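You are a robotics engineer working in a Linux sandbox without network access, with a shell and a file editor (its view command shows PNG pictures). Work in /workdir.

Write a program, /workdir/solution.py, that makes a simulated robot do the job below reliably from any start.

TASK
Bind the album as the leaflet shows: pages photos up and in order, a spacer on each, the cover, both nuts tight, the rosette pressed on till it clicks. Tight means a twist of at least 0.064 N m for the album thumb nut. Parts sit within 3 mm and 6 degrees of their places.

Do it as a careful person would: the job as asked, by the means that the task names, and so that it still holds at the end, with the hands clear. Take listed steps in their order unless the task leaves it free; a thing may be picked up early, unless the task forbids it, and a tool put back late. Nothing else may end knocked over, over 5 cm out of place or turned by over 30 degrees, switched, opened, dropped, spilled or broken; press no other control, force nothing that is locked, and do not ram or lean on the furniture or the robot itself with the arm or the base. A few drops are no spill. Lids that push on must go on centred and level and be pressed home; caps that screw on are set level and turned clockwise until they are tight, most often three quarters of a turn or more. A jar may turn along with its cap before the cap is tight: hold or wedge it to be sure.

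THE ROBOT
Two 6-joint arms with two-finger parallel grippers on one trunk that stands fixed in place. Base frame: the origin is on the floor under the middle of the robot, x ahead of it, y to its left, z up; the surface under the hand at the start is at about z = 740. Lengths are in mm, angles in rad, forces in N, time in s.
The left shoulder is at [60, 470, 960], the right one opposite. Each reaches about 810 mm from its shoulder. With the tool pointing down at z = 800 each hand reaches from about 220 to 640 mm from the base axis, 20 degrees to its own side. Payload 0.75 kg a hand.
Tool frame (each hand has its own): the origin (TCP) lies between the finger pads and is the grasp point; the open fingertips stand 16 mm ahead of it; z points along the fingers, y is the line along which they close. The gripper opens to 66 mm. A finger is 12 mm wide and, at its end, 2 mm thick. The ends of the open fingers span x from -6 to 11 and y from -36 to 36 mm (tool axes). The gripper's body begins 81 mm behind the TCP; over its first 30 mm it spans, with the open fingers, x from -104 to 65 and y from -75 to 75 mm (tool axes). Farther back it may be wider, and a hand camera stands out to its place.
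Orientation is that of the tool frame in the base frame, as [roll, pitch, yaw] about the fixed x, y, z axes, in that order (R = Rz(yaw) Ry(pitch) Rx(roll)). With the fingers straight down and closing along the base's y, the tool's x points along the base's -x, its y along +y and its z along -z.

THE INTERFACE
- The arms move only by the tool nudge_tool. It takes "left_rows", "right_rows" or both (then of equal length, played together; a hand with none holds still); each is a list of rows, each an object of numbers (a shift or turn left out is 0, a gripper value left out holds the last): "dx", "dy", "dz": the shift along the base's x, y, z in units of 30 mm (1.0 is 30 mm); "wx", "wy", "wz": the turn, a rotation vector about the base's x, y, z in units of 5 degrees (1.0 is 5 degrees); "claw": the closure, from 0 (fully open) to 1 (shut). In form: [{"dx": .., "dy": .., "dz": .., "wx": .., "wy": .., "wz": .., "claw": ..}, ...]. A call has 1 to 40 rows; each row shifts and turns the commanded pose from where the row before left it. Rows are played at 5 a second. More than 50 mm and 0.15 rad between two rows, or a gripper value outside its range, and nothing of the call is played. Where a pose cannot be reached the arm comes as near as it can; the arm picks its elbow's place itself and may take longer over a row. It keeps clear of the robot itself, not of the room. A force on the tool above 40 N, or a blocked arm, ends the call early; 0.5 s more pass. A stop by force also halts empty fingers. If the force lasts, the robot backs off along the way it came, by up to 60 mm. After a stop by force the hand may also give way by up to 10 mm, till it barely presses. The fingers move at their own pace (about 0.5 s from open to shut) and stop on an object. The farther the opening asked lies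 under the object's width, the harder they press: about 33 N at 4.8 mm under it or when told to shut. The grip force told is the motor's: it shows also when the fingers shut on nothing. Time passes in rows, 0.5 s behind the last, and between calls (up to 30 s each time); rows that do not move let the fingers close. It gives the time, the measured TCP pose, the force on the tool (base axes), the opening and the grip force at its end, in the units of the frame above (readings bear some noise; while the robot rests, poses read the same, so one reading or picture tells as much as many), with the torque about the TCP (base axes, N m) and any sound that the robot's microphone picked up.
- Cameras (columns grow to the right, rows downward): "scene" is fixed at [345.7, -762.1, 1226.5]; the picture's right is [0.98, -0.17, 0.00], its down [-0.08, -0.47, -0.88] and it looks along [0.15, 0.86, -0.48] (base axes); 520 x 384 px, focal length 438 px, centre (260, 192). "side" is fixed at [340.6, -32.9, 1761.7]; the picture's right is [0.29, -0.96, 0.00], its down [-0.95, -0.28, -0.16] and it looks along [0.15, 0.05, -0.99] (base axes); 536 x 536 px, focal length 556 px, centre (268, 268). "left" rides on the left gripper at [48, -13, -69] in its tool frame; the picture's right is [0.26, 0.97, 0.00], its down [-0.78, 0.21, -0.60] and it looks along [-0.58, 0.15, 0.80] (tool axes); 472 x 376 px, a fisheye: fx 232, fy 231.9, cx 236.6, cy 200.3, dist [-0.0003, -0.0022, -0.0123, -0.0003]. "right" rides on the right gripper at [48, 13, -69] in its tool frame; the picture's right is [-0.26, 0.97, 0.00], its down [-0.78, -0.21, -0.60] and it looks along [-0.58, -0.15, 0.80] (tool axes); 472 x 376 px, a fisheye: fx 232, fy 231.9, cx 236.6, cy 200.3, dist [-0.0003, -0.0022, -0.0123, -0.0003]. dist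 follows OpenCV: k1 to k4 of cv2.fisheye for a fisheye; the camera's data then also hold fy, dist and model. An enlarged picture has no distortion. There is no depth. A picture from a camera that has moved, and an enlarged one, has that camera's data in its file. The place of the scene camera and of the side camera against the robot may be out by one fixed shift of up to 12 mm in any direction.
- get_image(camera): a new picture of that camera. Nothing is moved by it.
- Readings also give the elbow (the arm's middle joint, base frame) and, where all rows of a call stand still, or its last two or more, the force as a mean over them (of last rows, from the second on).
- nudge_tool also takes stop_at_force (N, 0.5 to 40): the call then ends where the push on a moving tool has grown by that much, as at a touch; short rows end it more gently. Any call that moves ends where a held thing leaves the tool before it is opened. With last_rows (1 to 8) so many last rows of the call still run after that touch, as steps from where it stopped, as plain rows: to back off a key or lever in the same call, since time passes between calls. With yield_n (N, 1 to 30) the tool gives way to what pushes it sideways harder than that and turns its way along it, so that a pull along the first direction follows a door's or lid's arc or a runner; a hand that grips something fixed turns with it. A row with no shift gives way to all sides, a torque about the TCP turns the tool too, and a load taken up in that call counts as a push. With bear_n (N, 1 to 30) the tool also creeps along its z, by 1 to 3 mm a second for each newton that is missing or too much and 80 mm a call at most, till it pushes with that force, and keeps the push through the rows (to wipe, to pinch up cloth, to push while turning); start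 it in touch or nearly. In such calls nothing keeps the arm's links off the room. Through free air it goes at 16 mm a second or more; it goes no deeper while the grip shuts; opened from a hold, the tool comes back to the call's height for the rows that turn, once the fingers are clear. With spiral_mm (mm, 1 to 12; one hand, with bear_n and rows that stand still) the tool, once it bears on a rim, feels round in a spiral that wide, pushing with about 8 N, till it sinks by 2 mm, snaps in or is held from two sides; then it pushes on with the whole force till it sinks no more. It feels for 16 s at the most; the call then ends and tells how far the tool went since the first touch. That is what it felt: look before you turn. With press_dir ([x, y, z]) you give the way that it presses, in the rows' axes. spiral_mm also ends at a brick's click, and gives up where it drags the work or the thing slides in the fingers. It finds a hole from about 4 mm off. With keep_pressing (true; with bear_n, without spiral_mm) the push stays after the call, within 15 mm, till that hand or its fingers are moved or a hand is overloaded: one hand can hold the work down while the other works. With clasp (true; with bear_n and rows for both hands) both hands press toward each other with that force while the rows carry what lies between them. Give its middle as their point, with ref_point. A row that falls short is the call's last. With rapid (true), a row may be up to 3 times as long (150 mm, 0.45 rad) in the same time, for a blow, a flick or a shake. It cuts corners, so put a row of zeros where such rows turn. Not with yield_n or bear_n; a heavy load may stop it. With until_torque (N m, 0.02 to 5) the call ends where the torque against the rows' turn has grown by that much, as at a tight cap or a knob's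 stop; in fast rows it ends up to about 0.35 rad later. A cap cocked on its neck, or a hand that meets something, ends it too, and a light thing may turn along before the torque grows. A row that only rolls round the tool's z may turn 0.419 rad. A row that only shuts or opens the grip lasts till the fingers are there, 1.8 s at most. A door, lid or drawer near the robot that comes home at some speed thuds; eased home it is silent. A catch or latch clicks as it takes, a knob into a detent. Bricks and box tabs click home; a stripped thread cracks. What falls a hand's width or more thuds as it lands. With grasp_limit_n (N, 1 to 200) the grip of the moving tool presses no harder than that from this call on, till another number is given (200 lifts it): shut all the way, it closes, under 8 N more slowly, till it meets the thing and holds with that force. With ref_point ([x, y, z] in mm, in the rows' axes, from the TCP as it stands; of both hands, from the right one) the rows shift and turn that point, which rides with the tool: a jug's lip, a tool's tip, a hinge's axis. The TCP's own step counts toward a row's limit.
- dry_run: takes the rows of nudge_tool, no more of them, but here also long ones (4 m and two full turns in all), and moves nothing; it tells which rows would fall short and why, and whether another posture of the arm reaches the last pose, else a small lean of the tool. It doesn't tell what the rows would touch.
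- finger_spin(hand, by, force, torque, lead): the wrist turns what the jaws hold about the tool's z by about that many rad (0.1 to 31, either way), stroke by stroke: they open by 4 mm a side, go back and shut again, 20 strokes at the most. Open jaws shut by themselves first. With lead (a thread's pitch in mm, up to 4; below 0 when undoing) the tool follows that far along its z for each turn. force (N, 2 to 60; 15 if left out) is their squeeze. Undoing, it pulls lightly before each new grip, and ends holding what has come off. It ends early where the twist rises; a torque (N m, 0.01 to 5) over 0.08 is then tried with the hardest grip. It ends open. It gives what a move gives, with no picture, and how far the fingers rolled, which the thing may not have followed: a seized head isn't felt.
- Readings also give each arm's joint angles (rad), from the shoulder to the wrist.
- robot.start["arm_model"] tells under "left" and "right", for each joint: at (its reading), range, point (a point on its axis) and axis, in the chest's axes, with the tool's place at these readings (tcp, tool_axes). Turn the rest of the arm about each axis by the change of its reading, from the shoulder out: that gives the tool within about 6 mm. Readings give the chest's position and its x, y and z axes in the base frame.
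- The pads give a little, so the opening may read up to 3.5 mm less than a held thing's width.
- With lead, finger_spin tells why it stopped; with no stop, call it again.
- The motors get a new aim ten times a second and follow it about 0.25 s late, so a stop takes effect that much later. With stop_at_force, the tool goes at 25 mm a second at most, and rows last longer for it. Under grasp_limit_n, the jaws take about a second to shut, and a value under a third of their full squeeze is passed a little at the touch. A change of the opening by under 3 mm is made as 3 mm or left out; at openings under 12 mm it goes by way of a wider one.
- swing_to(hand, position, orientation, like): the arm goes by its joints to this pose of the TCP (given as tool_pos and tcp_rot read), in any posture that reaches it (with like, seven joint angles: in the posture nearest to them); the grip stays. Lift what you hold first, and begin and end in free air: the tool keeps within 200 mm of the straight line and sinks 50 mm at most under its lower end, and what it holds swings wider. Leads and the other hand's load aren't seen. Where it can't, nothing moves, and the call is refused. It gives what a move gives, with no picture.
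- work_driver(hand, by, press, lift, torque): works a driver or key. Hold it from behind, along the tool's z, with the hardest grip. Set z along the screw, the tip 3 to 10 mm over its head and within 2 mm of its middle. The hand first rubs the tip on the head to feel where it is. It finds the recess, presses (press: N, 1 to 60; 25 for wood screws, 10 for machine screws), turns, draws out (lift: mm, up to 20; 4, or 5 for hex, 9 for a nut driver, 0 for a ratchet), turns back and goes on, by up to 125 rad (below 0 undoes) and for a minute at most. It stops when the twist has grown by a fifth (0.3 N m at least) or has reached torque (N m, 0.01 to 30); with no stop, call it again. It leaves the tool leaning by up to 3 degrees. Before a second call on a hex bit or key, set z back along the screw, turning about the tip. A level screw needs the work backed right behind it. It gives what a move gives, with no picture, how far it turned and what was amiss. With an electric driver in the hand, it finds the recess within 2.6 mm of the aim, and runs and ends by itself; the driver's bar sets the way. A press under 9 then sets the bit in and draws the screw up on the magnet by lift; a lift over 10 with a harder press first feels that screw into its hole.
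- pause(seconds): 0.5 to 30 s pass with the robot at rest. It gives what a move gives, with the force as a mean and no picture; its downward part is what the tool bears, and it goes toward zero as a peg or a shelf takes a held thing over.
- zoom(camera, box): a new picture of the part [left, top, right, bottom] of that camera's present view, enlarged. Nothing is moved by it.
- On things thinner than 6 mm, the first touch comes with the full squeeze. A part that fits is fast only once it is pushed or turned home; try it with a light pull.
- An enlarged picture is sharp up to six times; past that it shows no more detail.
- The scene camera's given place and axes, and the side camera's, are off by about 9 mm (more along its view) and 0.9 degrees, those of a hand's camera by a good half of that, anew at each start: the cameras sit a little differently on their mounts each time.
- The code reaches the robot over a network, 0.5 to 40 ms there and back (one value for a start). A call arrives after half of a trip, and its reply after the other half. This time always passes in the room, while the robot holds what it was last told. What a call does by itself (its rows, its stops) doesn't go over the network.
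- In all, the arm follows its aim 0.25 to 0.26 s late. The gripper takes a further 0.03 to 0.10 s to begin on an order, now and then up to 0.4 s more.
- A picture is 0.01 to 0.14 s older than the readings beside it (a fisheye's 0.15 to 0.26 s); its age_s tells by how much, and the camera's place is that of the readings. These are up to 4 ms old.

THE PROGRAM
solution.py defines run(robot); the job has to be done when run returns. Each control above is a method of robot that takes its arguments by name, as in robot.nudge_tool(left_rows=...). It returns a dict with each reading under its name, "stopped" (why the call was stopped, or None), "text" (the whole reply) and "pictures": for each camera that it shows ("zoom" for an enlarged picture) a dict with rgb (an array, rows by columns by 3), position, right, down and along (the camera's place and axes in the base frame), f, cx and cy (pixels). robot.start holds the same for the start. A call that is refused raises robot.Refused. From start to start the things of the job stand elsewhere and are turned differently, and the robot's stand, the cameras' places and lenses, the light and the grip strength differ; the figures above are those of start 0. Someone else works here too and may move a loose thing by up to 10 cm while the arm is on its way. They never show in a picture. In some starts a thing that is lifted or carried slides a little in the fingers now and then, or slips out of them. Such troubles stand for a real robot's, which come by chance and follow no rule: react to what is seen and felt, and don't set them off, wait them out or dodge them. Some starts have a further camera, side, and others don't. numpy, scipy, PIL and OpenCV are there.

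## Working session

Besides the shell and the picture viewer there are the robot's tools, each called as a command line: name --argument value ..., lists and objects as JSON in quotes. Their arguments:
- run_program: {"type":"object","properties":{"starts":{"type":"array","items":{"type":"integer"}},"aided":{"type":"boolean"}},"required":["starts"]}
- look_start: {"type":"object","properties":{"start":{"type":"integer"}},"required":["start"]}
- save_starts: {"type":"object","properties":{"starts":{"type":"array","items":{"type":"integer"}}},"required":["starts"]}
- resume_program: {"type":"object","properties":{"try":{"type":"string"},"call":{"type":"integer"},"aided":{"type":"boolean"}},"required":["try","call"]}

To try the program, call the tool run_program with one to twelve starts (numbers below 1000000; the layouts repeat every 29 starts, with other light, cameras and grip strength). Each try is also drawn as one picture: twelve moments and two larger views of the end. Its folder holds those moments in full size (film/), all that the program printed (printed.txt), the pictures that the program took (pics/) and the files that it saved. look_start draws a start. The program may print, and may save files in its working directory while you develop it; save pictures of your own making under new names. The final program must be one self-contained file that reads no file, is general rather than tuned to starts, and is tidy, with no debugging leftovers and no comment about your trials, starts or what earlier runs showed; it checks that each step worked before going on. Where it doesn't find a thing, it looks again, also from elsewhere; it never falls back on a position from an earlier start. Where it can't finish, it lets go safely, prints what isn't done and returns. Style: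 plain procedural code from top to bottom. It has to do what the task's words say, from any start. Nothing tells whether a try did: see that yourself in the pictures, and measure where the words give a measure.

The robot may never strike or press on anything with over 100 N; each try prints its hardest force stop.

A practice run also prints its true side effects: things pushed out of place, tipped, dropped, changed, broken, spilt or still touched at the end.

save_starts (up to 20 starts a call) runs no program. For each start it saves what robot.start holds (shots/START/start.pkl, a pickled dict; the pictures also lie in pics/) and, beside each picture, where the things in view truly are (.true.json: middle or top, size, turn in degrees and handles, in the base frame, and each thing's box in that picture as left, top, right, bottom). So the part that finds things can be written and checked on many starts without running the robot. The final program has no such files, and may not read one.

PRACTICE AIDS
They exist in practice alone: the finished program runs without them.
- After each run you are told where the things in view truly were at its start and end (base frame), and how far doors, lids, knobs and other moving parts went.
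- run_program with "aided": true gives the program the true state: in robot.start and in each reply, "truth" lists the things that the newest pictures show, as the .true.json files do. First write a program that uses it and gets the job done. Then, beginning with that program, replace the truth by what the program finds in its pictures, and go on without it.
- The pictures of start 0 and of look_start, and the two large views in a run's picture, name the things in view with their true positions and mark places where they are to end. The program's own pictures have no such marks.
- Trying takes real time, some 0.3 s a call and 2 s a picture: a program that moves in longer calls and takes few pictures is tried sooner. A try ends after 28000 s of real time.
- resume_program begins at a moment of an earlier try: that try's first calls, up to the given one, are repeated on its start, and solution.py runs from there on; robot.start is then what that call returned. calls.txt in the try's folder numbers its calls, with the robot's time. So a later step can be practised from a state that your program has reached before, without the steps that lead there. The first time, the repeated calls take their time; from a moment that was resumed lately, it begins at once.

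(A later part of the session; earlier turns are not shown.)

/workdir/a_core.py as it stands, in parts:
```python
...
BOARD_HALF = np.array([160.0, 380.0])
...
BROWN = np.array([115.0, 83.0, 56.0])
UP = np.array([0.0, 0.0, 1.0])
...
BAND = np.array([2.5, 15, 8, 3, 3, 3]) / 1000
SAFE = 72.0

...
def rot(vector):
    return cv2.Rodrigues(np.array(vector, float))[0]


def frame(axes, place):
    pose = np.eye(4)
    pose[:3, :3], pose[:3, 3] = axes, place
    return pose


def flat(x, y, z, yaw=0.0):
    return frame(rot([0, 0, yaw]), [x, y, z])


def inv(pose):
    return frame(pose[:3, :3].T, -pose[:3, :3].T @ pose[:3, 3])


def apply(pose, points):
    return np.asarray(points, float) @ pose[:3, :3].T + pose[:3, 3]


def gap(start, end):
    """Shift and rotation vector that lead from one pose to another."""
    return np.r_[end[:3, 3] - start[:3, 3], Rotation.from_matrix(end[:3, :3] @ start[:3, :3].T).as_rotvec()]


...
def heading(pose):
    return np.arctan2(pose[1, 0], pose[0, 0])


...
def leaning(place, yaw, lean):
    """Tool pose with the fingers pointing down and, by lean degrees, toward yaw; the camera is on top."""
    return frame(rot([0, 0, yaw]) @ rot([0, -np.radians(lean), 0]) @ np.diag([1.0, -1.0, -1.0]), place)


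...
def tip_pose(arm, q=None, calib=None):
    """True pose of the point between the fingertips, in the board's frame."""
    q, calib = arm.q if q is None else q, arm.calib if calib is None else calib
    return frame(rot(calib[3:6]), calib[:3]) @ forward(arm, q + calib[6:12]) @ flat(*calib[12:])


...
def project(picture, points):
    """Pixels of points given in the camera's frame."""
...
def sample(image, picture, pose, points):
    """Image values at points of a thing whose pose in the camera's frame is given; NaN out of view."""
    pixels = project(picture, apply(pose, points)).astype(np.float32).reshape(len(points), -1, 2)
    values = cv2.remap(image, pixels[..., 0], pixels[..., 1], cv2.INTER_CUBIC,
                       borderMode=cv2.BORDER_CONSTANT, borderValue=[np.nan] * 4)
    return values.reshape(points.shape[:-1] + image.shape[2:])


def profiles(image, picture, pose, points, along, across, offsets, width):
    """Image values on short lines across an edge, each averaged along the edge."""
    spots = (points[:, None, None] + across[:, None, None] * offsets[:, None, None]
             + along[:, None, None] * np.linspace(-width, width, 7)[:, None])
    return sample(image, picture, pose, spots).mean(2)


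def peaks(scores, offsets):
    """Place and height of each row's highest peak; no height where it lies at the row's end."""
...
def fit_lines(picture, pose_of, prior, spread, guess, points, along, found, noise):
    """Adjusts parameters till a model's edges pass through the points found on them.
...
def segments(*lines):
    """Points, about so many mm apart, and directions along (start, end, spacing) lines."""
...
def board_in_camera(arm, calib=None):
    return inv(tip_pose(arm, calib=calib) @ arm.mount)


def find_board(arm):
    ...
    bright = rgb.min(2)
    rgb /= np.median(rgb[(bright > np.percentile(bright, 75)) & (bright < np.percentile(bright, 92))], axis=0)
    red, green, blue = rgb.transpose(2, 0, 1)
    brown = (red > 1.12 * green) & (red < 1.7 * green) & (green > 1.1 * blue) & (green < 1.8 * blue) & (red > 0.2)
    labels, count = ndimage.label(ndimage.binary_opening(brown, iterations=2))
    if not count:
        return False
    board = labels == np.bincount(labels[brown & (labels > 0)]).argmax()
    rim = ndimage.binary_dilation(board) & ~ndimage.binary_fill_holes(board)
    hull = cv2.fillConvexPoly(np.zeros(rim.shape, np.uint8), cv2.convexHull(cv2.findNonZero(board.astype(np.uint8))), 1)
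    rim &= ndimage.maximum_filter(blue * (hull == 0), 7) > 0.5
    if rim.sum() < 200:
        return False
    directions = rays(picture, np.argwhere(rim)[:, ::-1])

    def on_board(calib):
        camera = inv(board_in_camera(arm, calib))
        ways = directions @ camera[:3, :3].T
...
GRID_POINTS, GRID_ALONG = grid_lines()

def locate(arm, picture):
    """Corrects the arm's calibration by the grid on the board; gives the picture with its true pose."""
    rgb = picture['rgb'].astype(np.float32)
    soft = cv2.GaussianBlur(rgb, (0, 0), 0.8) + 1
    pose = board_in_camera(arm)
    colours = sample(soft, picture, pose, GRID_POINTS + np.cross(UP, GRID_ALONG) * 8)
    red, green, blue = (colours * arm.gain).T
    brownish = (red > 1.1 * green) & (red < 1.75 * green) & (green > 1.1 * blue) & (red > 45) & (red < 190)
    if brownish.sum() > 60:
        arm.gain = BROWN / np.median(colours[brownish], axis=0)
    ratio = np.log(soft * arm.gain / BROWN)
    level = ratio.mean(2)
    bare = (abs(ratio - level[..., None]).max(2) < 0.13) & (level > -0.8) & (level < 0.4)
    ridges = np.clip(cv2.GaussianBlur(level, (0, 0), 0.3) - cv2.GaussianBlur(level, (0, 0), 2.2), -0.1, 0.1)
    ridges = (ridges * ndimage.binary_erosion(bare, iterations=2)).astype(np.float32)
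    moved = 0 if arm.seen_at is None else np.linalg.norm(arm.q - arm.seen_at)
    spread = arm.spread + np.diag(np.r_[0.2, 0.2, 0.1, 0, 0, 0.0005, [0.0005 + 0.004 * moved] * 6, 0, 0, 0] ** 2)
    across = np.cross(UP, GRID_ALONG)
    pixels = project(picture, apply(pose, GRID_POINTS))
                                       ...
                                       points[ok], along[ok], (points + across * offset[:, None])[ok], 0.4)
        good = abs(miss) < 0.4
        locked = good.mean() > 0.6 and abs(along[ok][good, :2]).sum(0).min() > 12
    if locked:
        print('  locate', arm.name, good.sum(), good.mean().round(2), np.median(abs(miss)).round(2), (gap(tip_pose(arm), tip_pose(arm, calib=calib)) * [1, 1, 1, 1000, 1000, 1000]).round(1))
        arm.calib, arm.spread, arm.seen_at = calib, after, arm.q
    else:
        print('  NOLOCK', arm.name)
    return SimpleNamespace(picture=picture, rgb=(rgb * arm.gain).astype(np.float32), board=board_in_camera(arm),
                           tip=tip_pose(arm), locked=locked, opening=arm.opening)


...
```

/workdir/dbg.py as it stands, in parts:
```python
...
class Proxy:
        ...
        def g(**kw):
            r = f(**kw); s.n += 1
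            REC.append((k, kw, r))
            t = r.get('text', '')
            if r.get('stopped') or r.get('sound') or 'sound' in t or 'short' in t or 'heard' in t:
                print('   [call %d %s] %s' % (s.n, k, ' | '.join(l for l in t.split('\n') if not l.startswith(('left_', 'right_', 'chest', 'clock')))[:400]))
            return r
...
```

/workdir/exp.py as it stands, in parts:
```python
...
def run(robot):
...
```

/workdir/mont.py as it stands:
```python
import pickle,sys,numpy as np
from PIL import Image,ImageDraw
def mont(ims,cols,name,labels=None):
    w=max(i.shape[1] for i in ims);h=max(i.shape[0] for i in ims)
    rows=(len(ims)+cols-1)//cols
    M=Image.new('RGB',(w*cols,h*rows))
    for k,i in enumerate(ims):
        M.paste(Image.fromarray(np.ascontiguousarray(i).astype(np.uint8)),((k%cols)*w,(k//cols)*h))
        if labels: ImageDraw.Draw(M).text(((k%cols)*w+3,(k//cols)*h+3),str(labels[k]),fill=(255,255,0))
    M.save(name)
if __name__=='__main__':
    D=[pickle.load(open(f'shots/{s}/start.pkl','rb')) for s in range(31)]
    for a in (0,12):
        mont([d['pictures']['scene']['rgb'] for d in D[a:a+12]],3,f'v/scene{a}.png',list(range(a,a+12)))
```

View /workdir/v/a.png

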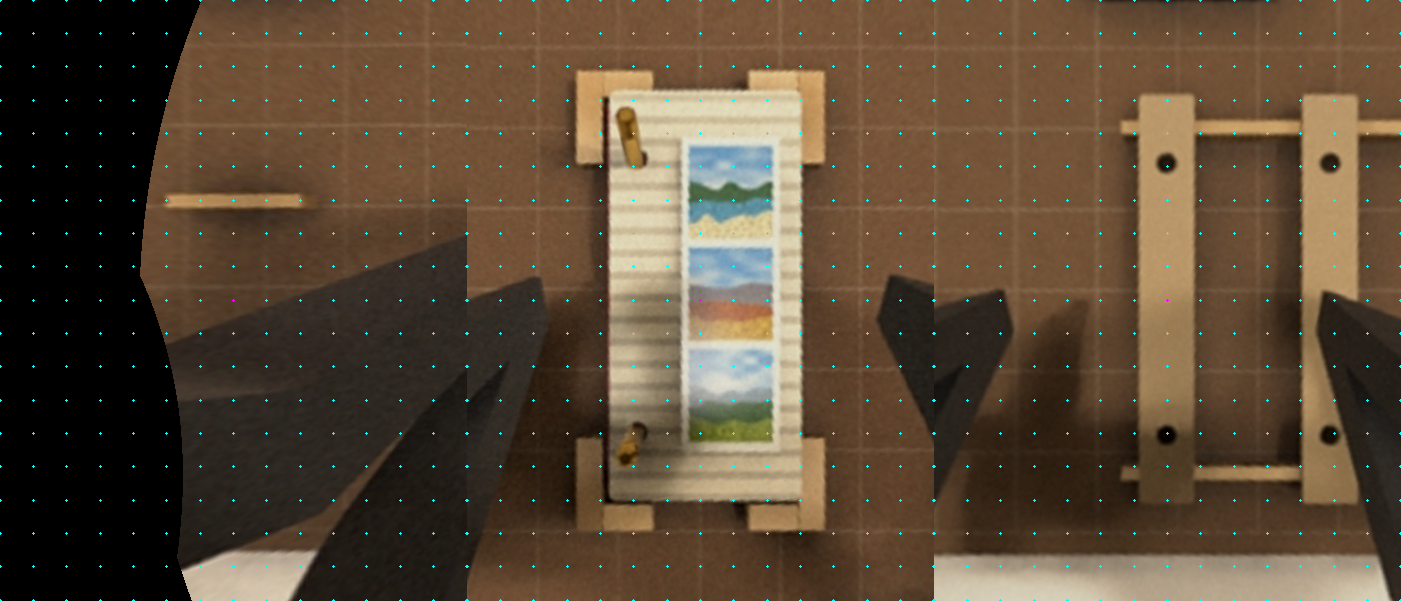

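```bash
cd /workdir && python3 - <<'E'
s=open('a_core.py').read()
s=s.replace('''    colours = sample(soft, picture, pose, GRID_POINTS + np.cross(UP, GRID_ALONG) * 8)
    red, green, blue = (colours * arm.gain).T
    brownish = (red > 1.1 * green) & (red < 1.75 * green) & (green > 1.1 * blue) & (red > 45) & (red < 190)
    if brownish.sum() > 60:
        arm.gain = BROWN / np.median(colours[brownish], axis=0)
''','')
s=s.replace('''    rim = ndimage.binary_dilation(board) & ~ndimage.binary_fill_holes(board)
''','''    arm.gain = (BROWN / np.median(picture['rgb'][board], axis=0)).astype(np.float32)
    rim = ndimage.binary_dilation(board) & ~ndimage.binary_fill_holes(board)
''')
s=s.replace('''    return SimpleNamespace(picture=picture, rgb=(rgb * arm.gain).astype(np.float32), board=board_in_camera(arm),
                           tip=tip_pose(arm), locked=locked, opening=arm.opening)
''','''    return SimpleNamespace(picture=picture, rgb=without_fingers(arm, picture, rgb * arm.gain),
                           board=board_in_camera(arm), tip=tip_pose(arm), locked=locked)
''')
s=s.replace('''def locate(arm, picture):''','''def finger_points(opening, depths):
    """Corners of the two fingers' cross-sections at these depths behind their tips."""
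    d = np.array(depths, float)[:, None]
    corners = np.stack([[4.9, 4.9, -4.9, -4.9] + d * [0.22, 0.22, -0.34, -0.34],
                        [0, 1.5, 1.5, 0] + d * [0.05, 0.4, 0.4, 0.08] + opening / 2, -d * [1, 1, 1, 1]], -1)
    return [corners.reshape(-1, 3) * [1, side, 1] for side in (1, -1)]


def without_fingers(arm, picture, rgb):
    """The picture with NaN where the fingers hide the view."""
    hidden = np.zeros(rgb.shape[:2], np.uint8)
    for finger in finger_points(arm.opening, np.arange(0, 81, 10)):
        pixels = project(picture, apply(inv(arm.mount), finger)).round().astype(np.int32)
        for first in range(0, len(pixels) - 4, 4):
            cv2.fillConvexPoly(hidden, cv2.convexHull(pixels[first:first + 8]), 1)
    return np.where(ndimage.binary_dilation(hidden, iterations=2)[..., None], np.nan, rgb).astype(np.float32)


def locate(arm, picture):''')
open('a_core.py','w').write(s)
E
cat > b_see.py <<'E'


# ---------------------------------------------------------- finding things

COLOURS = {'red': (190, 46, 58), 'cream': (214, 197, 160), 'green': (102, 135, 87), 'pink': (222, 150, 152),
           'blue': (62, 86, 130), 'tan': (200, 162, 110), 'grey': (62, 56, 50)}


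def circle(x, y, z, radius, count):
    angles = np.linspace(0, 2 * np.pi, count, endpoint=False)
    out = np.stack([np.cos(angles), np.sin(angles), 0 * angles], -1)
    return [x, y, z] + radius * out, np.cross(UP, out)


def card(half, thick, zones, holes_y=20, height=None, turns=1):
    """A flat part: x runs along it, y toward its spine, z up from its underside."""
    x, y = half
    lines = segments(*[((-s * (x - 4), -s * y, thick), (s * (x - 4), -s * y, thick), 4) for s in (1, -1)],
                     *[((s * x, -s * (y - 2), thick), (s * x, s * (y - 2), thick), 2) for s in (1, -1)])
    holes = [circle(side * POST_X, holes_y, thick, 2.9, 10) for side in (1, -1) if holes_y is not None]
    return SimpleNamespace(half=np.array(half, float), height=height or thick, zones=zones, turns=turns, round=False,
                           edges=[np.concatenate(part) for part in zip(lines, *holes)], holes_y=holes_y)


def disc(radius, height, colour, *rims):
    return SimpleNamespace(half=np.array([radius, radius], float), height=height, turns=24, round=True,
                           zones=[(colour, (radius, -radius, radius), None)],
                           edges=[np.concatenate(part) for part in zip(*(circle(0, 0, z, r, 24) for r, z in rims))])


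def page(colour):
    return card((60, 28), 2, [(colour, (60, -28, 28), (46, -21.5, 7))], height=5)


KINDS = {colour + ' page': page(colour) for colour in PAGE_ORDER} | {
    'spacer': card((60, 8), 3, [('tan', (60, -8, 8), None)], holes_y=0, turns=2),
    'front cover': card((61, 29), 3, [('red', (61, 10.5, 29), None), ('grey', (61, -29, 10.5), None)], height=8),
    'back cover': card((61, 29), 3, [('grey', (61, -29, 29), None)], holes_y=None, height=POST_TOP),
    'nut': disc(9, 11.5, 'brass', (8.5, 11.5)),
    'rosette': disc(15, 12, 'red', (14.3, 6), (5, 10.5))}


def likeness(rgb, colour, on_board):
    """How much each pixel looks like a colour, in light or in shade."""
    if colour == 'brass':
        red, green, blue = np.moveaxis(rgb, -1, 0)
        yellow = np.clip(((2 * green - red - blue) / (green + 40) - 0.08) / 0.08, 0, 1) * (red > 0.97 * green)
        return np.maximum(yellow, on_board & (green > 1.15 * blue) & (green > 0.95 * red) & (green > 190))
    ratio = np.log((np.maximum(rgb, 0) + 3) / np.add(COLOURS[colour], 3))
    level = ratio.mean(-1)
    hue = np.linalg.norm(ratio - level[..., None], axis=-1) / (0.33 if colour in ('red', 'blue') else 0.17)
    own = np.exp(-hue ** 4) * (level > -0.95) * (level < 0.5)
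    if colour == 'tan':
        level = np.nan_to_num(level, nan=-3)
        own *= ~on_board | (level - ndimage.grey_opening(level, 13) > 0.22)
    return own


def stencil(kind, zone, yaw):
    """Weights that add up a colour inside a zone of a part and take off that around it."""
    reach = (np.hypot(*kind.half) + 8) // PIXEL * PIXEL
    u, v = np.mgrid[-reach:reach + 1:PIXEL, -reach:reach + 1:PIXEL]
    x, y = u * np.cos(yaw) + v * np.sin(yaw), v * np.cos(yaw) - u * np.sin(yaw)

    def outside(half, low, high):
        return np.hypot(x, y) - half if kind.round else np.maximum(abs(x) - half, np.maximum(low - y, y - high))

    distance = outside(*zone[1])
    if zone[2]:
        distance = np.maximum(distance, -outside(*zone[2]))
    inner, outer = np.clip(-distance / PIXEL, 0, 1), np.clip(distance / PIXEL, 0, 1) * (distance < 8)
    return (inner / inner.sum() - outer / outer.sum()).astype(np.float32)


def search(view, kind, plane, reach, any_turn=True):
    """Poses near plane, and level with it, at which a view shows a kind of thing: (score, pose), best first."""
    span = (reach + np.hypot(*kind.half) + 8) // PIXEL * PIXEL
    u, v = np.mgrid[-span:span + 1:PIXEL, -span:span + 1:PIXEL]
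    points = np.stack([u, v, 0 * u + kind.edges[0][0, 2]], -1)
    rgb = sample(cv2.GaussianBlur(view.rgb, (5, 5), 1), view.picture, view.board @ plane, points)
    place, unseen = apply(plane, points), np.isnan(rgb[..., 0])
    on_board = (abs(place[..., :2]) < BOARD_HALF + 3).all(-1) & (place[..., 2] < 16)
    maps = [np.where(unseen, 0.3, likeness(rgb, zone[0], on_board)).astype(np.float32) for zone in kind.zones]
    yaws = [0] if kind.round else np.radians(np.arange(0, 360 / kind.turns, 6) if any_turn else np.arange(-8, 9, 4))
    scores = np.array([np.mean([cv2.filter2D(own, -1, stencil(kind, zone, yaw))
                                for own, zone in zip(maps, kind.zones)], 0) for yaw in yaws])
    best, found = scores.max(0) * (np.hypot(u, v) <= reach), []
    while best.max() > 0.3 and len(found) < 8:
        at = np.unravel_index(best.argmax(), best.shape)
        pose = flat(u[at], v[at], 0, yaws[scores[(slice(None), *at)].argmax()])
        found.append((best[at], plane @ pose))
        best[(abs(apply(inv(pose), points)[..., :2]) < 1.6 * kind.half + 4).all(-1)] = 0
    return found


def refine(view, kind, pose, lift, tilt):
    """Fits a thing's edges, its height free by about lift mm and its tilt by tilt rad.

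    Returns the pose and the share of the edges in view that lie where they should."""
    points, along = kind.edges
    across, guess = np.cross(along, UP), np.zeros(7)
    spread = np.diag(np.r_[4, 4, lift, np.broadcast_to(tilt, 2), 1e-4 if kind.round else 0.06, 0.2] ** 2)
    image = np.log(np.maximum(view.rgb, 0) + 25)

    def pose_of(p):
        return view.board @ pose @ frame(rot(p[3:6]) * np.r_[1 + p[6] / kind.half, 1], p[:3])

    for reach in (4, 2.5, 1.5, 1.2):
        offsets = np.arange(-reach, reach + 0.01, 0.2)
        values = profiles(image, view.picture, pose_of(guess), points, along, across, offsets, 0.8)
        seen = np.isfinite(values).all((1, 2))
        slope = np.linalg.norm(ndimage.gaussian_filter1d(values, 1.5, axis=1, order=1, mode='nearest'), axis=-1)
        offset, height = peaks(slope * np.exp(-0.3 * (offsets / reach) ** 2), offsets)
        ok = seen & (height > 0.015)
        if ok.sum() < 10:
            return pose, 0
        guess, _, miss = fit_lines(view.picture, pose_of, np.zeros(7), spread, guess, points[ok], along[ok],
                                   (points + across * offset[:, None])[ok], 0.5)
    return pose @ frame(rot(guess[3:6]), guess[:3]), (abs(miss) < 1).sum() / seen.sum()
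E
sed -i 's/^SAFE = 72.0$/SAFE = 72.0\nPIXEL = 2.0\nPOST_X, POST_Y, POST_TOP = 40.0, 20.0, 38.0\nPAGE_ORDER = ("red", "cream", "green", "pink", "blue")/' a_core.py
cat > lib.py <<'E'
import pickle,time,sys
exec(open('/workdir/a_core.py').read()+open('/workdir/b_see.py').read())
from mont import mont
np.set_printoptions(suppress=True,linewidth=200,precision=2)
K=np.array([1,1,1,1000,1000,1000])
def rect(v,pose,hx,hy,res=.25):
    xs=np.arange(hx,-hx-1e-6,-res);ys=np.arange(hy,-hy-1e-6,-res)
    P=np.stack(np.broadcast_arrays(xs[:,None],ys[None,:],0.),-1)
    return np.nan_to_num(sample(v.rgb,v.picture,v.board@pose,P)).clip(0,255).astype(np.uint8)
def draw(v,kind,pose,res=.25,m=12):
    z=kind.edges[0][0,2];hx,hy=kind.half+m
    I=rect(v,pose@flat(0,0,z),hx,hy,res)
    cam=inv(v.board@pose)[:3,3]
    for p in kind.edges[0]:
        p=cam+(p-cam)*(z-cam[2])/(p[2]-cam[2]);I[int(round((hx-p[0])/res)),int(round((hy-p[1])/res))]=(0,255,255)
    return I
def old(run):
    X=pickle.load(open(f'runs/{run}/rec.pkl','rb'))['extra'];g={}
    for e in X:
        v=e[2]
        if not hasattr(v,'locked'): continue
        raw=v.picture['rgb'].astype(np.float32)
        g.setdefault(e[1],np.nansum(v.rgb,(0,1))/raw.sum((0,1)))
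        v.rgb=without_fingers(SimpleNamespace(opening=v.opening,mount=inv(v.tip)@inv(v.board)),v.picture,raw*g[e[1]])
    return [e for e in X if hasattr(e[2],'locked')]
E
python3 - <<'E'
from lib import *
for run in('009_start2','015_start6','015_start27'):
    X=old(run)
    for e in X:
        if e[0]!='survey':continue
        v=e[2];print(run,e[1],v.tip[:3,3]);t=time.time()
        for n,k in KINDS.items():
            f=search(v,k,flat(*inv(v.board)[:2,3],0 if k.round or 'back' in n else 7),300)
            print('   ',n,' '.join('%.2f(%d,%d,%d)'%(s,*p[:2,3],np.degrees(heading(p))) for s,p in f))
        print(time.time()-t)
X=old('014_start1')
mont([np.nan_to_num(X[i][2].rgb,nan=255).clip(0,255) for i in(0,1)],2,'v/a.png')
E
```

```text
009_start2 left [-174.7   185.32  180.5 ]
    red page 0.45(71,245,0)
    cream page 0.72(-80,155,0) 0.39(-186,-74,-90) 0.38(-114,367,0) 0.38(-390,71,-90) 0.38(-388,243,-90) 0.36(5,363,0)
    green page 0.92(-80,335,0)
    pink page 0.61(71,153,0)
    blue page 0.91(-80,245,0)
    spacer 
    front cover 0.30(-58,-14,180)
    back cover 0.88(-56,0,0) 0.36(-426,21,29) 0.34(-436,293,168) 0.31(-442,167,6) 0.31(-414,87,90)
    nut 0.92(-94,-64,0) 0.41(-120,155,0) 0.41(-90,147,0) 0.41(-90,239,0) 0.37(-62,327,0) 0.31(-88,321,0)
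    rosette 0.60(25,261,0) 0.52(59,265,0) 0.49(21,231,0)
5.848811388015747
009_start2 right [-138.24 -107.57  168.44]
    red page 0.49(71,-118,180)
    cream page 0.59(-76,157,0) 0.39(-10,-362,180) 0.39(-150,-322,90) 0.37(-382,-132,-90) 0.37(-382,57,-90) 0.37(-150,-106,90) 0.35(139,-20,-90)
    green page 
    pink page 
    blue page 
    spacer 0.93(-80,-342,0) 0.91(-80,-294,0) 0.88(-80,-246,0) 0.86(-78,-150,0) 0.83(-78,-198,0) 0.44(-134,-266,90) 0.39(-26,-264,90)
    front cover 0.64(71,-154,0) 0.31(-56,-20,180)
    back cover 0.88(-54,0,0) 0.46(-408,15,90) 0.40(-436,-176,6) 0.39(75,-174,0)
    nut 0.99(-92,-64,0) 0.47(-90,147,0) 0.43(41,-358,0) 0.39(-116,159,0) 0.31(-58,161,0)
    rosette 0.59(29,-134,0) 0.52(97,-134,0) 0.46(59,-134,0)
5.655389785766602
015_start6 left [-23.98 197.6  153.69]
    red page 0.90(74,245,0)
    cream page 0.82(-79,155,0) 0.39(-147,259,90) 0.38(36,365,0) 0.38(178,293,90) 0.36(144,191,-90) 0.35(144,91,-90) 0.34(144,-8,-90) 0.32(-147,103,90)
    green page 
    pink page 0.93(76,155,0)
    blue page 0.88(-79,245,0)
    spacer 
    front cover 0.44(74,243,0)
    back cover 
    nut 0.47(-89,237,0) 0.43(36,147,0) 0.37(36,237,0) 0.36(-117,155,0)
    rosette 0.56(124,263,0) 0.54(28,261,0) 0.46(56,265,0) 0.45(88,265,0) 0.41(24,231,0) 0.35(126,229,0)
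5.531949520111084
015_start6 right [ -27.33 -260.09  151.97]
    red page 0.57(76,-152,0)
    cream page 0.38(-147,-298,90) 0.38(48,-368,180) 0.38(142,-166,-90) 0.35(-147,-162,90) 0.34(142,-34,-90) 0.34(142,-306,-90) 0.31(12,-532,6)
    green page 
    pink page 
    blue page 
    spacer 0.90(-79,-294,0) 0.89(-79,-246,0) 0.89(-79,-198,0) 0.48(-81,-152,174) 0.41(-29,-218,90) 0.40(-131,-228,90)
    front cover 0.86(74,-156,0)
    back cover 0.59(76,-166,174) 0.49(92,-508,0) 0.39(-17,-538,90)
    nut 0.98(10,-230,0) 0.87(-7,-404,0)
    rosette 0.58(164,-240,0) 0.58(122,-132,0) 0.56(30,-132,0) 0.45(94,-132,0) 0.44(58,-132,0)
5.610070705413818
015_start6 right [-171.99 -106.29  150.06]
    red page 
    cream page 0.69(-78,155,0) 0.41(-112,-360,180) 0.40(-186,179,-90) 0.38(-382,-160,-90) 0.38(-380,9,-90) 0.37(-152,-104,90) 0.32(-186,-310,-90)
    green page 
    pink page 
    blue page 
    spacer 0.93(-78,-342,0) 0.90(-80,-294,0) 0.89(-78,-246,0) 0.89(-78,-150,0) 0.88(-78,-198,0) 0.37(-132,-276,90) 0.37(-26,-264,90) 0.32(-134,-168,96)
    front cover 0.32(-58,-20,180)
    back cover 0.95(-54,0,0) 0.42(-434,-212,12) 0.37(-414,43,102) 0.31(-406,-60,96)
    nut 0.66(9,-230,0) 0.42(-90,147,0) 0.38(-118,139,0) 0.32(-116,159,0)
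    rosette 0.59(31,-136,0)
5.766955852508545
015_start27 left [-27.36 201.71 152.28]
    red page 0.86(74,245,0)
    cream page 0.79(-79,155,0) 0.38(104,365,0) 0.37(-147,225,90) 0.36(178,305,90) 0.35(144,81,-90) 0.34(144,205,-90) 0.33(142,-18,-90) 0.33(4,365,0)
    green page 
    pink page 0.87(76,155,0)
    blue page 0.54(-79,245,0)
    spacer 
    front cover 0.43(74,243,0)
    back cover 
    nut 0.63(-129,175,0) 0.62(-127,137,0) 0.57(-27,145,0) 0.55(-109,175,0) 0.49(-89,237,0) 0.46(36,147,0) 0.39(-59,137,0) 0.38(36,237,0)
    rosette 0.56(124,261,0) 0.52(28,261,0) 0.45(56,263,0) 0.45(88,265,0) 0.37(24,231,0) 0.33(128,229,0)
5.3429670333862305
015_start27 right [ -24.9  -253.86  150.33]
    red page 0.57(75,-151,0)
    cream page 0.42(-8,-535,180) 0.35(103,-367,180) 0.35(143,-127,-90) 0.34(93,-505,-156) 0.34(143,-25,-90) 0.34(-146,-263,90) 0.33(143,-247,-90) 0.31(-146,-163,90)
    green page 
    pink page 
    blue page 
    spacer 0.92(-80,-245,0) 0.90(-80,-197,0) 0.90(-80,-293,0) 0.47(-84,-151,174) 0.41(-26,-217,90) 0.39(-132,-227,90)
    front cover 0.88(73,-155,0)
    back cover 0.59(77,-163,6) 0.48(89,-507,0) 0.40(-42,-527,72) 0.33(-54,0,0)
    nut 0.53(-162,-335,0)
    rosette 0.67(71,-347,0) 0.59(123,-133,0) 0.55(29,-131,0) 0.44(95,-133,0) 0.43(61,-131,0)
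5.469672679901123
015_start27 right [-168.62 -109.6   150.36]
    red page 
    cream page 0.63(-79,156,0) 0.40(-187,166,-90) 0.38(-383,-1,-90) 0.38(-385,-155,-90) 0.37(-61,-395,0) 0.36(-153,-105,90) 0.33(-49,-25,0) 0.32(-161,-315,72)
    green page 
    pink page 
    blue page 
    spacer 0.94(-79,-343,0) 0.89(-79,-295,0) 0.88(-79,-151,0) 0.88(-79,-247,0) 0.84(-79,-199,0) 0.40(-133,-229,90) 0.37(-27,-267,90)
    front cover 0.39(70,-155,0) 0.32(-59,-21,180)
    back cover 0.95(-55,-1,0) 0.41(-413,30,96) 0.40(-437,-203,12) 0.32(-409,-141,90)
    nut 0.83(-127,-409,0) 0.74(-169,-329,0) 0.64(-31,134,0) 0.55(-109,168,0) 0.54(-91,146,0) 0.38(-131,166,0) 0.38(-129,144,0) 0.35(-61,142,0)
    rosette 0.58(28,-135,0) 0.52(56,-135,0)
5.392271041870117
```

View /workdir/v/a.png

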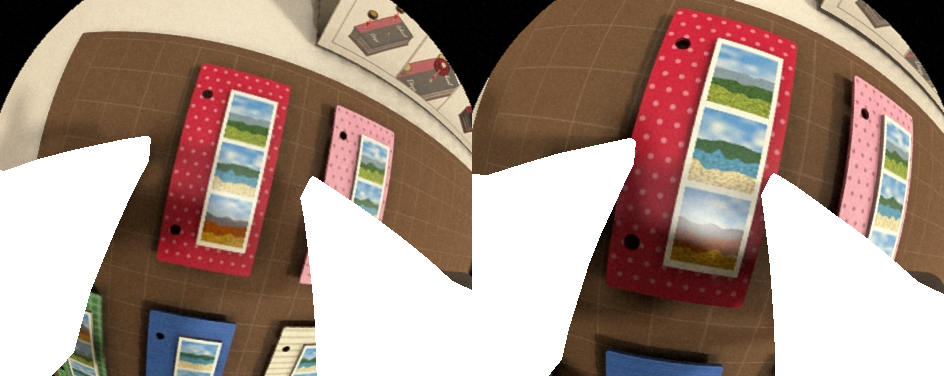

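```bash
cd /workdir && sed -i 's|return (inner / inner.sum() - outer / outer.sum())|return (inner / inner.sum() - 1.4 * outer / outer.sum())|' b_see.py && python3 - <<'E'
from lib import *
names={'green':'green page','red':'red page','red album':'red page','pink':'pink page','blue':'blue page','cream':'cream page','back':'back cover','spacer':'spacer','front':'front cover','rosette':'rosette','nut':'nut','nut low':'nut','rosette low':'rosette'}
ims=[];rs=[]
for run in('009_start2','015_start6','015_start27'):
    for e in old(run):
        if e[0] not in names:continue
        v=e[2];k=KINDS[names[e[0]]];p=e[3];z=(p[2]-6 if k.round else 0 if e[0]=='back' else 7)
        t=time.time();f=search(v,k,flat(p[0]+3,p[1]-2,z),25)
        if not f: print(run,e[0],'none');continue
        P,q=refine(v,k,f[0][1],3,.05)
        print(run[4:],e[0],'%.2f'%f[0][0],'q %.2f'%q,(gap(flat(p[0],p[1],z),P)*K).round(1),'%.2f'%(time.time()-t))
        (rs if k.round else ims).append(draw(v,k,P,.125 if k.round else .33,6))
mont(ims,9,'v/a.png');mont(rs,7,'v/b.png')
X=old('014_start1')
for i,e in enumerate(X):
    if e[0] in('gripped','over','above','in'):
        v=e[2];k=KINDS['red page' if i<8 else 'cream page'];G=v.tip@inv(leaning([-5,0,-3.5],0,34))
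        f=search(v,k,G,10,False);P,q=refine(v,k,f[0][1],2,[.02,.1]);print(e[0],'%.2f q %.2f'%(f[0][0],q),(gap(np.eye(4),inv(G)@P)*K).round(1))
    if e[0]=='after':
        v=e[2];k=KINDS['red page' if i<8 else 'cream page'];G=flat(-55,0,3 if i<8 else 8)
        f=search(v,k,G,10,False);P,q=refine(v,k,f[0][1],3,.05);print(e[0],'%.2f q %.2f'%(f[0][0],q),(gap(np.eye(4),inv(G)@P)*K).round(1))
E
```

```text
start2 green 0.93 q 0.98 [  0.2   0.3   0.9 -14.   12.2  -0.2] 0.11
start2 red 0.78 q 0.96 [-0.2  0.2  0.4 -4.  -9.2  2.3] 0.10
start2 pink 0.92 q 0.97 [ 0.2  0.2  0.5 -7.9  4.8 -0.8] 0.11
start2 blue 0.92 q 0.97 [ 0.   0.2  0.7 -2.8  0.6  0.1] 0.11
start2 cream 0.76 q 0.94 [ 0.2  0.2  0.6 -5.8  4.9 -0.1] 0.11
start2 back 0.93 q 0.86 [ 0.6  0.4  1.7 14.2  2.5  1.9] 0.10
start2 spacer 0.79 q 0.98 [-0.   0.1  0.1  4.  -2.5  0.5] 0.06
start2 front 0.84 q 1.00 [ 0.1  0.2 -0.4 16.4 -0.3  0.4] 0.17
start2 rosette 0.67 q 0.96 [ -0.    0.    4.1  31.7 -19.    0. ] 0.02
009_start2 nut none
start2 nut 0.97 q 1.00 [-0.1  0.2 -1.2  1.8 11.6 -0. ] 0.01
start6 red album 0.77 q 1.00 [-0.1  0.1  0.4 -2.  -2.7 -0.3] 0.10
start6 green 0.93 q 1.00 [-0.1  0.1  0.3  0.5 -1.   0.4] 0.11
start6 back 0.94 q 0.90 [ -0.5   0.1  -0.3   2.4 -22.5   2.4] 0.10
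start6 front 0.87 q 1.00 [ 0.1  0.2 -0.1 16.3  3.5  1.1] 0.18
start6 spacer 0.79 q 0.65 [18.1  0.1 -0.2  8.4 12.6  1.3] 0.05
start6 nut 0.73 q 1.00 [-0.   0.2 -0.6 -2.4  3.8 -0. ] 0.01
start6 nut low 0.66 q 1.00 [ 0.1  0.3 -1.4  2.1  0.9 -0. ] 0.02
start6 nut 0.96 q 1.00 [  0.1  -0.4  -2.1  -8.4 -10.4  -0. ] 0.02
start6 nut low 0.92 q 0.96 [  0.   -0.1  -3.3   4.  -12.2  -0. ] 0.02
start6 rosette 0.66 q 0.83 [ 0.3  0.   1.2  2.9 65.  -0. ] 0.02
start6 rosette low 0.64 q 0.83 [ 0.2  0.1  0.8 12.2 77.2 -0. ] 0.02
start27 red album 0.77 q 1.00 [-0.1  0.1  0.5  0.2 -6.1 -0.4] 0.10
start27 green 0.95 q 1.00 [-0.1  0.2  0.4 -0.9 -1.4  0.4] 0.10
start27 back 0.92 q 0.77 [  0.4   0.4   2.   15.5 -16.5   1.5] 0.10
start27 front 0.88 q 1.00 [ 0.1  0.3 -0.4 11.4  1.2  0.1] 0.18
start27 spacer 0.87 q 1.00 [ 0.2  0.1 -0.1  7.1  2.3 -0.3] 0.05
start27 nut 0.95 q 0.96 [ 0.2 -1.1  1.1 13.9 -3.4  0. ] 0.02
015_start27 nut low none
start27 nut 0.75 q 1.00 [ 0.1 -1.5  1.6 -3.9 20.   0. ] 0.01
start27 nut low 0.75 q 1.00 [ 1.  -1.5  2.3 -4.5 22.9  0. ] 0.02
start27 rosette 0.70 q 0.94 [-0.9  0.8  0.6 31.7 47.2  0. ] 0.02
start27 rosette low 0.70 q 1.00 [-0.1 -0.2  4.7 38.7 -1.5  0. ] 0.02
gripped 0.55 q 0.98 [  2.6   0.1   0.4  -3.9 -11.8  -2.9]
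over 0.56 q 0.96 [  2.6   0.    0.2  -4.4 -11.6  -4.2]
above 0.59 q 0.92 [ 2.7  0.2  0.3 -8.7 -8.3 -2. ]
in 0.58 q 0.94 [  2.6   0.1   0.2  -6.9 -12.3  -3.6]
above 0.59 q 0.93 [  2.6   0.1   0.   -5.7 -11.9  -2.9]
in 0.57 q 0.96 [ 2.6  0.   0.3 -4.6 -7.  -3.6]
after 0.72 q 0.91 [-0.2 -0.2  0.5 -0.7 -2.7  6.5]
gripped 0.69 q 0.99 [ 3.   0.1 -0.1 -3.5 -7.7 -3.7]
over 0.67 q 0.98 [ 2.9  0.1 -0.2 -5.2 -9.7 -4.2]
above 0.67 q 1.00 [ 3.   0.1 -0.2 -5.8 -9.8 -4.1]
in 0.65 q 1.00 [ 2.9  0.1 -0.3 -3.5  6.  -3.2]
above 0.65 q 1.00 [ 3.   0.1 -0.3 -3.5  2.6 -3.2]
in 0.63 q 0.97 [  3.    0.1  -0.   -0.5 -10.4  -3. ]
above 0.68 q 0.99 [  3.    0.1  -0.1  -2.8 -10.7  -3.1]
in 0.67 q 1.00 [ 2.9  0.1 -0.1 -1.   1.6 -2.3]
above 0.66 q 0.95 [ 3.   0.2 -0.1 -1.9  0.6 -2.1]
in 0.67 q 1.00 [ 2.9  0.2 -0.   0.6 -3.5 -2. ]
above 0.68 q 1.00 [ 2.9  0.1 -0.  -1.3 -5.3 -2. ]
in 0.63 q 0.94 [ 3.   0.1  0.   1.1 -6.3 -2.1]
after 0.74 q 0.95 [ 1.1 -1.1 -0.1  0.8 -3.2  1.7]
```

View /workdir/v/b.png

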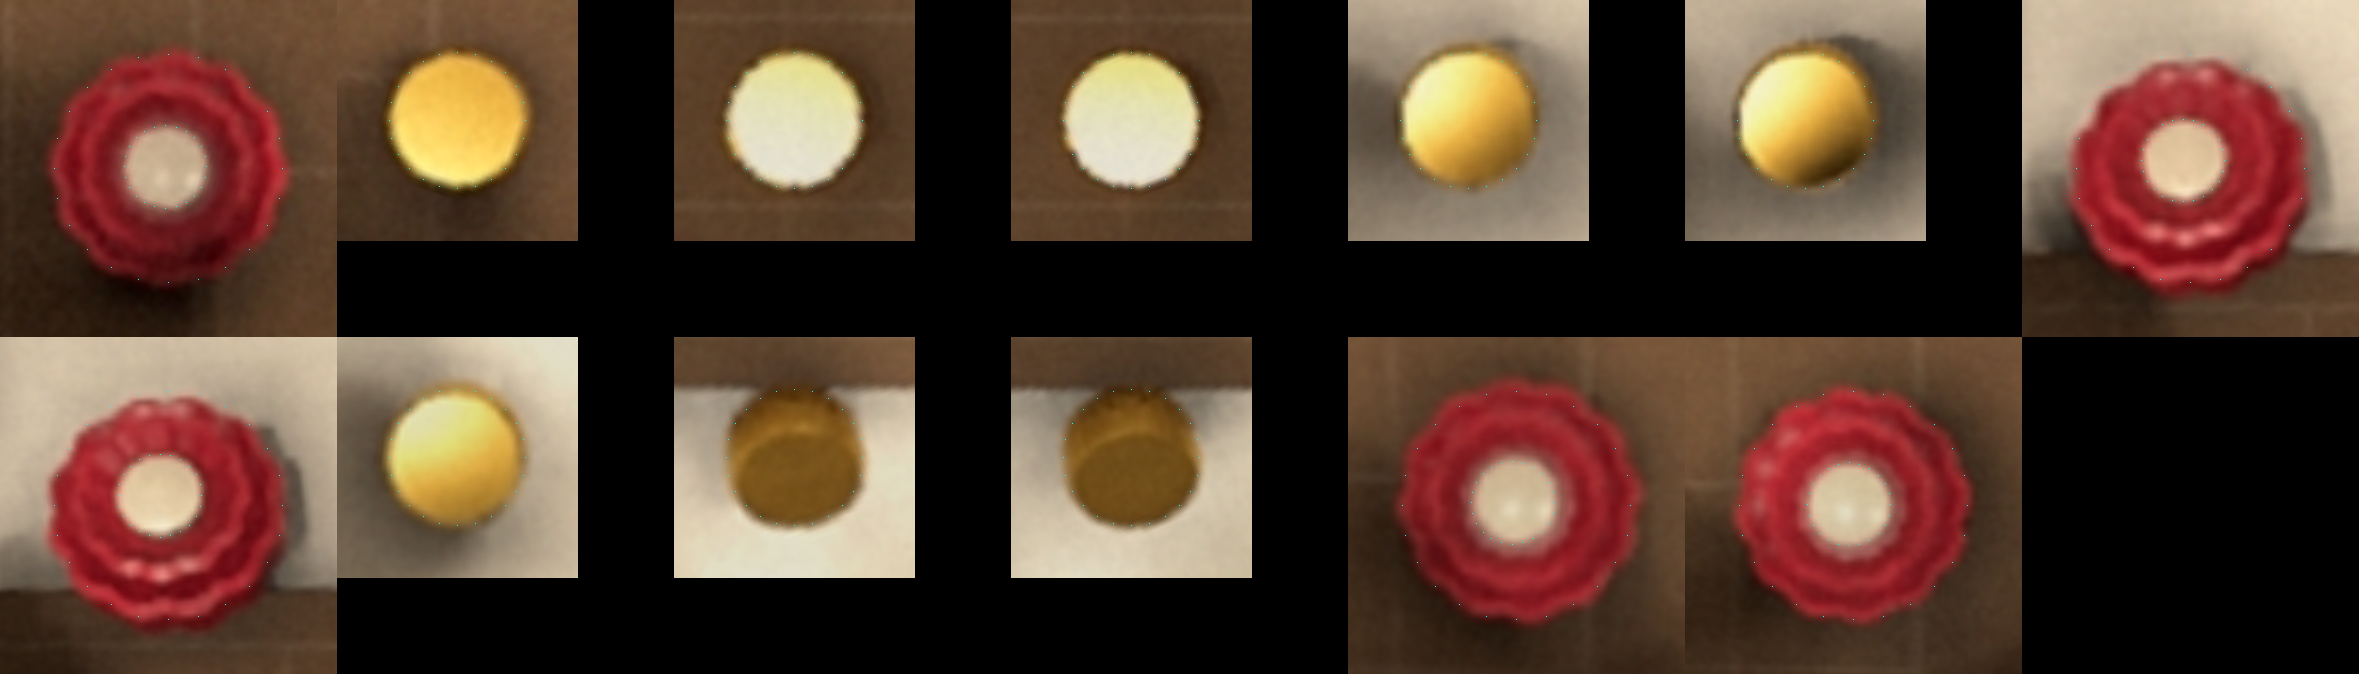

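```bash
cd /workdir && python3 - <<'E'
from lib import *
v=[e for e in old('015_start6') if e[0]=='spacer'][0][2]
I=rect(v,flat(-80,-150,10),90,60,.5)
S=rect(v,flat(-80,-150,10),90,60,2).astype(float)
print(S[20:80:5,30]);print(S[20:80:5,38])
L=likeness(S,'tan',np.ones(S.shape[:2],bool))
e=[e for e in old('009_start2') if e[0]=='nut'][0]
J=rect(e[2],flat(*e[3][:2],11),90,60,.5);print(J[170:190:4,120])
mont([I,cv2.resize(L*255,I.shape[1::-1])[...,None].repeat(3,2),J],3,'v/a.png')
E
```

```text
[[190. 153. 107.]
 [ 42.  29.  22.]
 [189. 150. 105.]
 [190. 153. 105.]
 [191. 153. 105.]
 [177. 141.  95.]
 [169. 135.  91.]
 [169. 138.  93.]
 [151. 118.  81.]
 [  3.   1.   1.]
 [ 71.  54.  34.]
 [ 66.  50.  32.]]
[[210. 164. 107.]
 [ 88.  65.  47.]
 [ 98.  72.  49.]
 [104.  76.  53.]
 [103.  76.  54.]
 [100.  73.  51.]
 [ 99.  73.  51.]
 [100.  74.  52.]
 [ 83.  61.  41.]
 [ 60.  41.  26.]
 [136. 106.  71.]
 [ 58.  43.  27.]]
[[225 225 201]
 [226 223 206]
 [225 221 209]
 [222 219 207]
 [224 223 213]]
```

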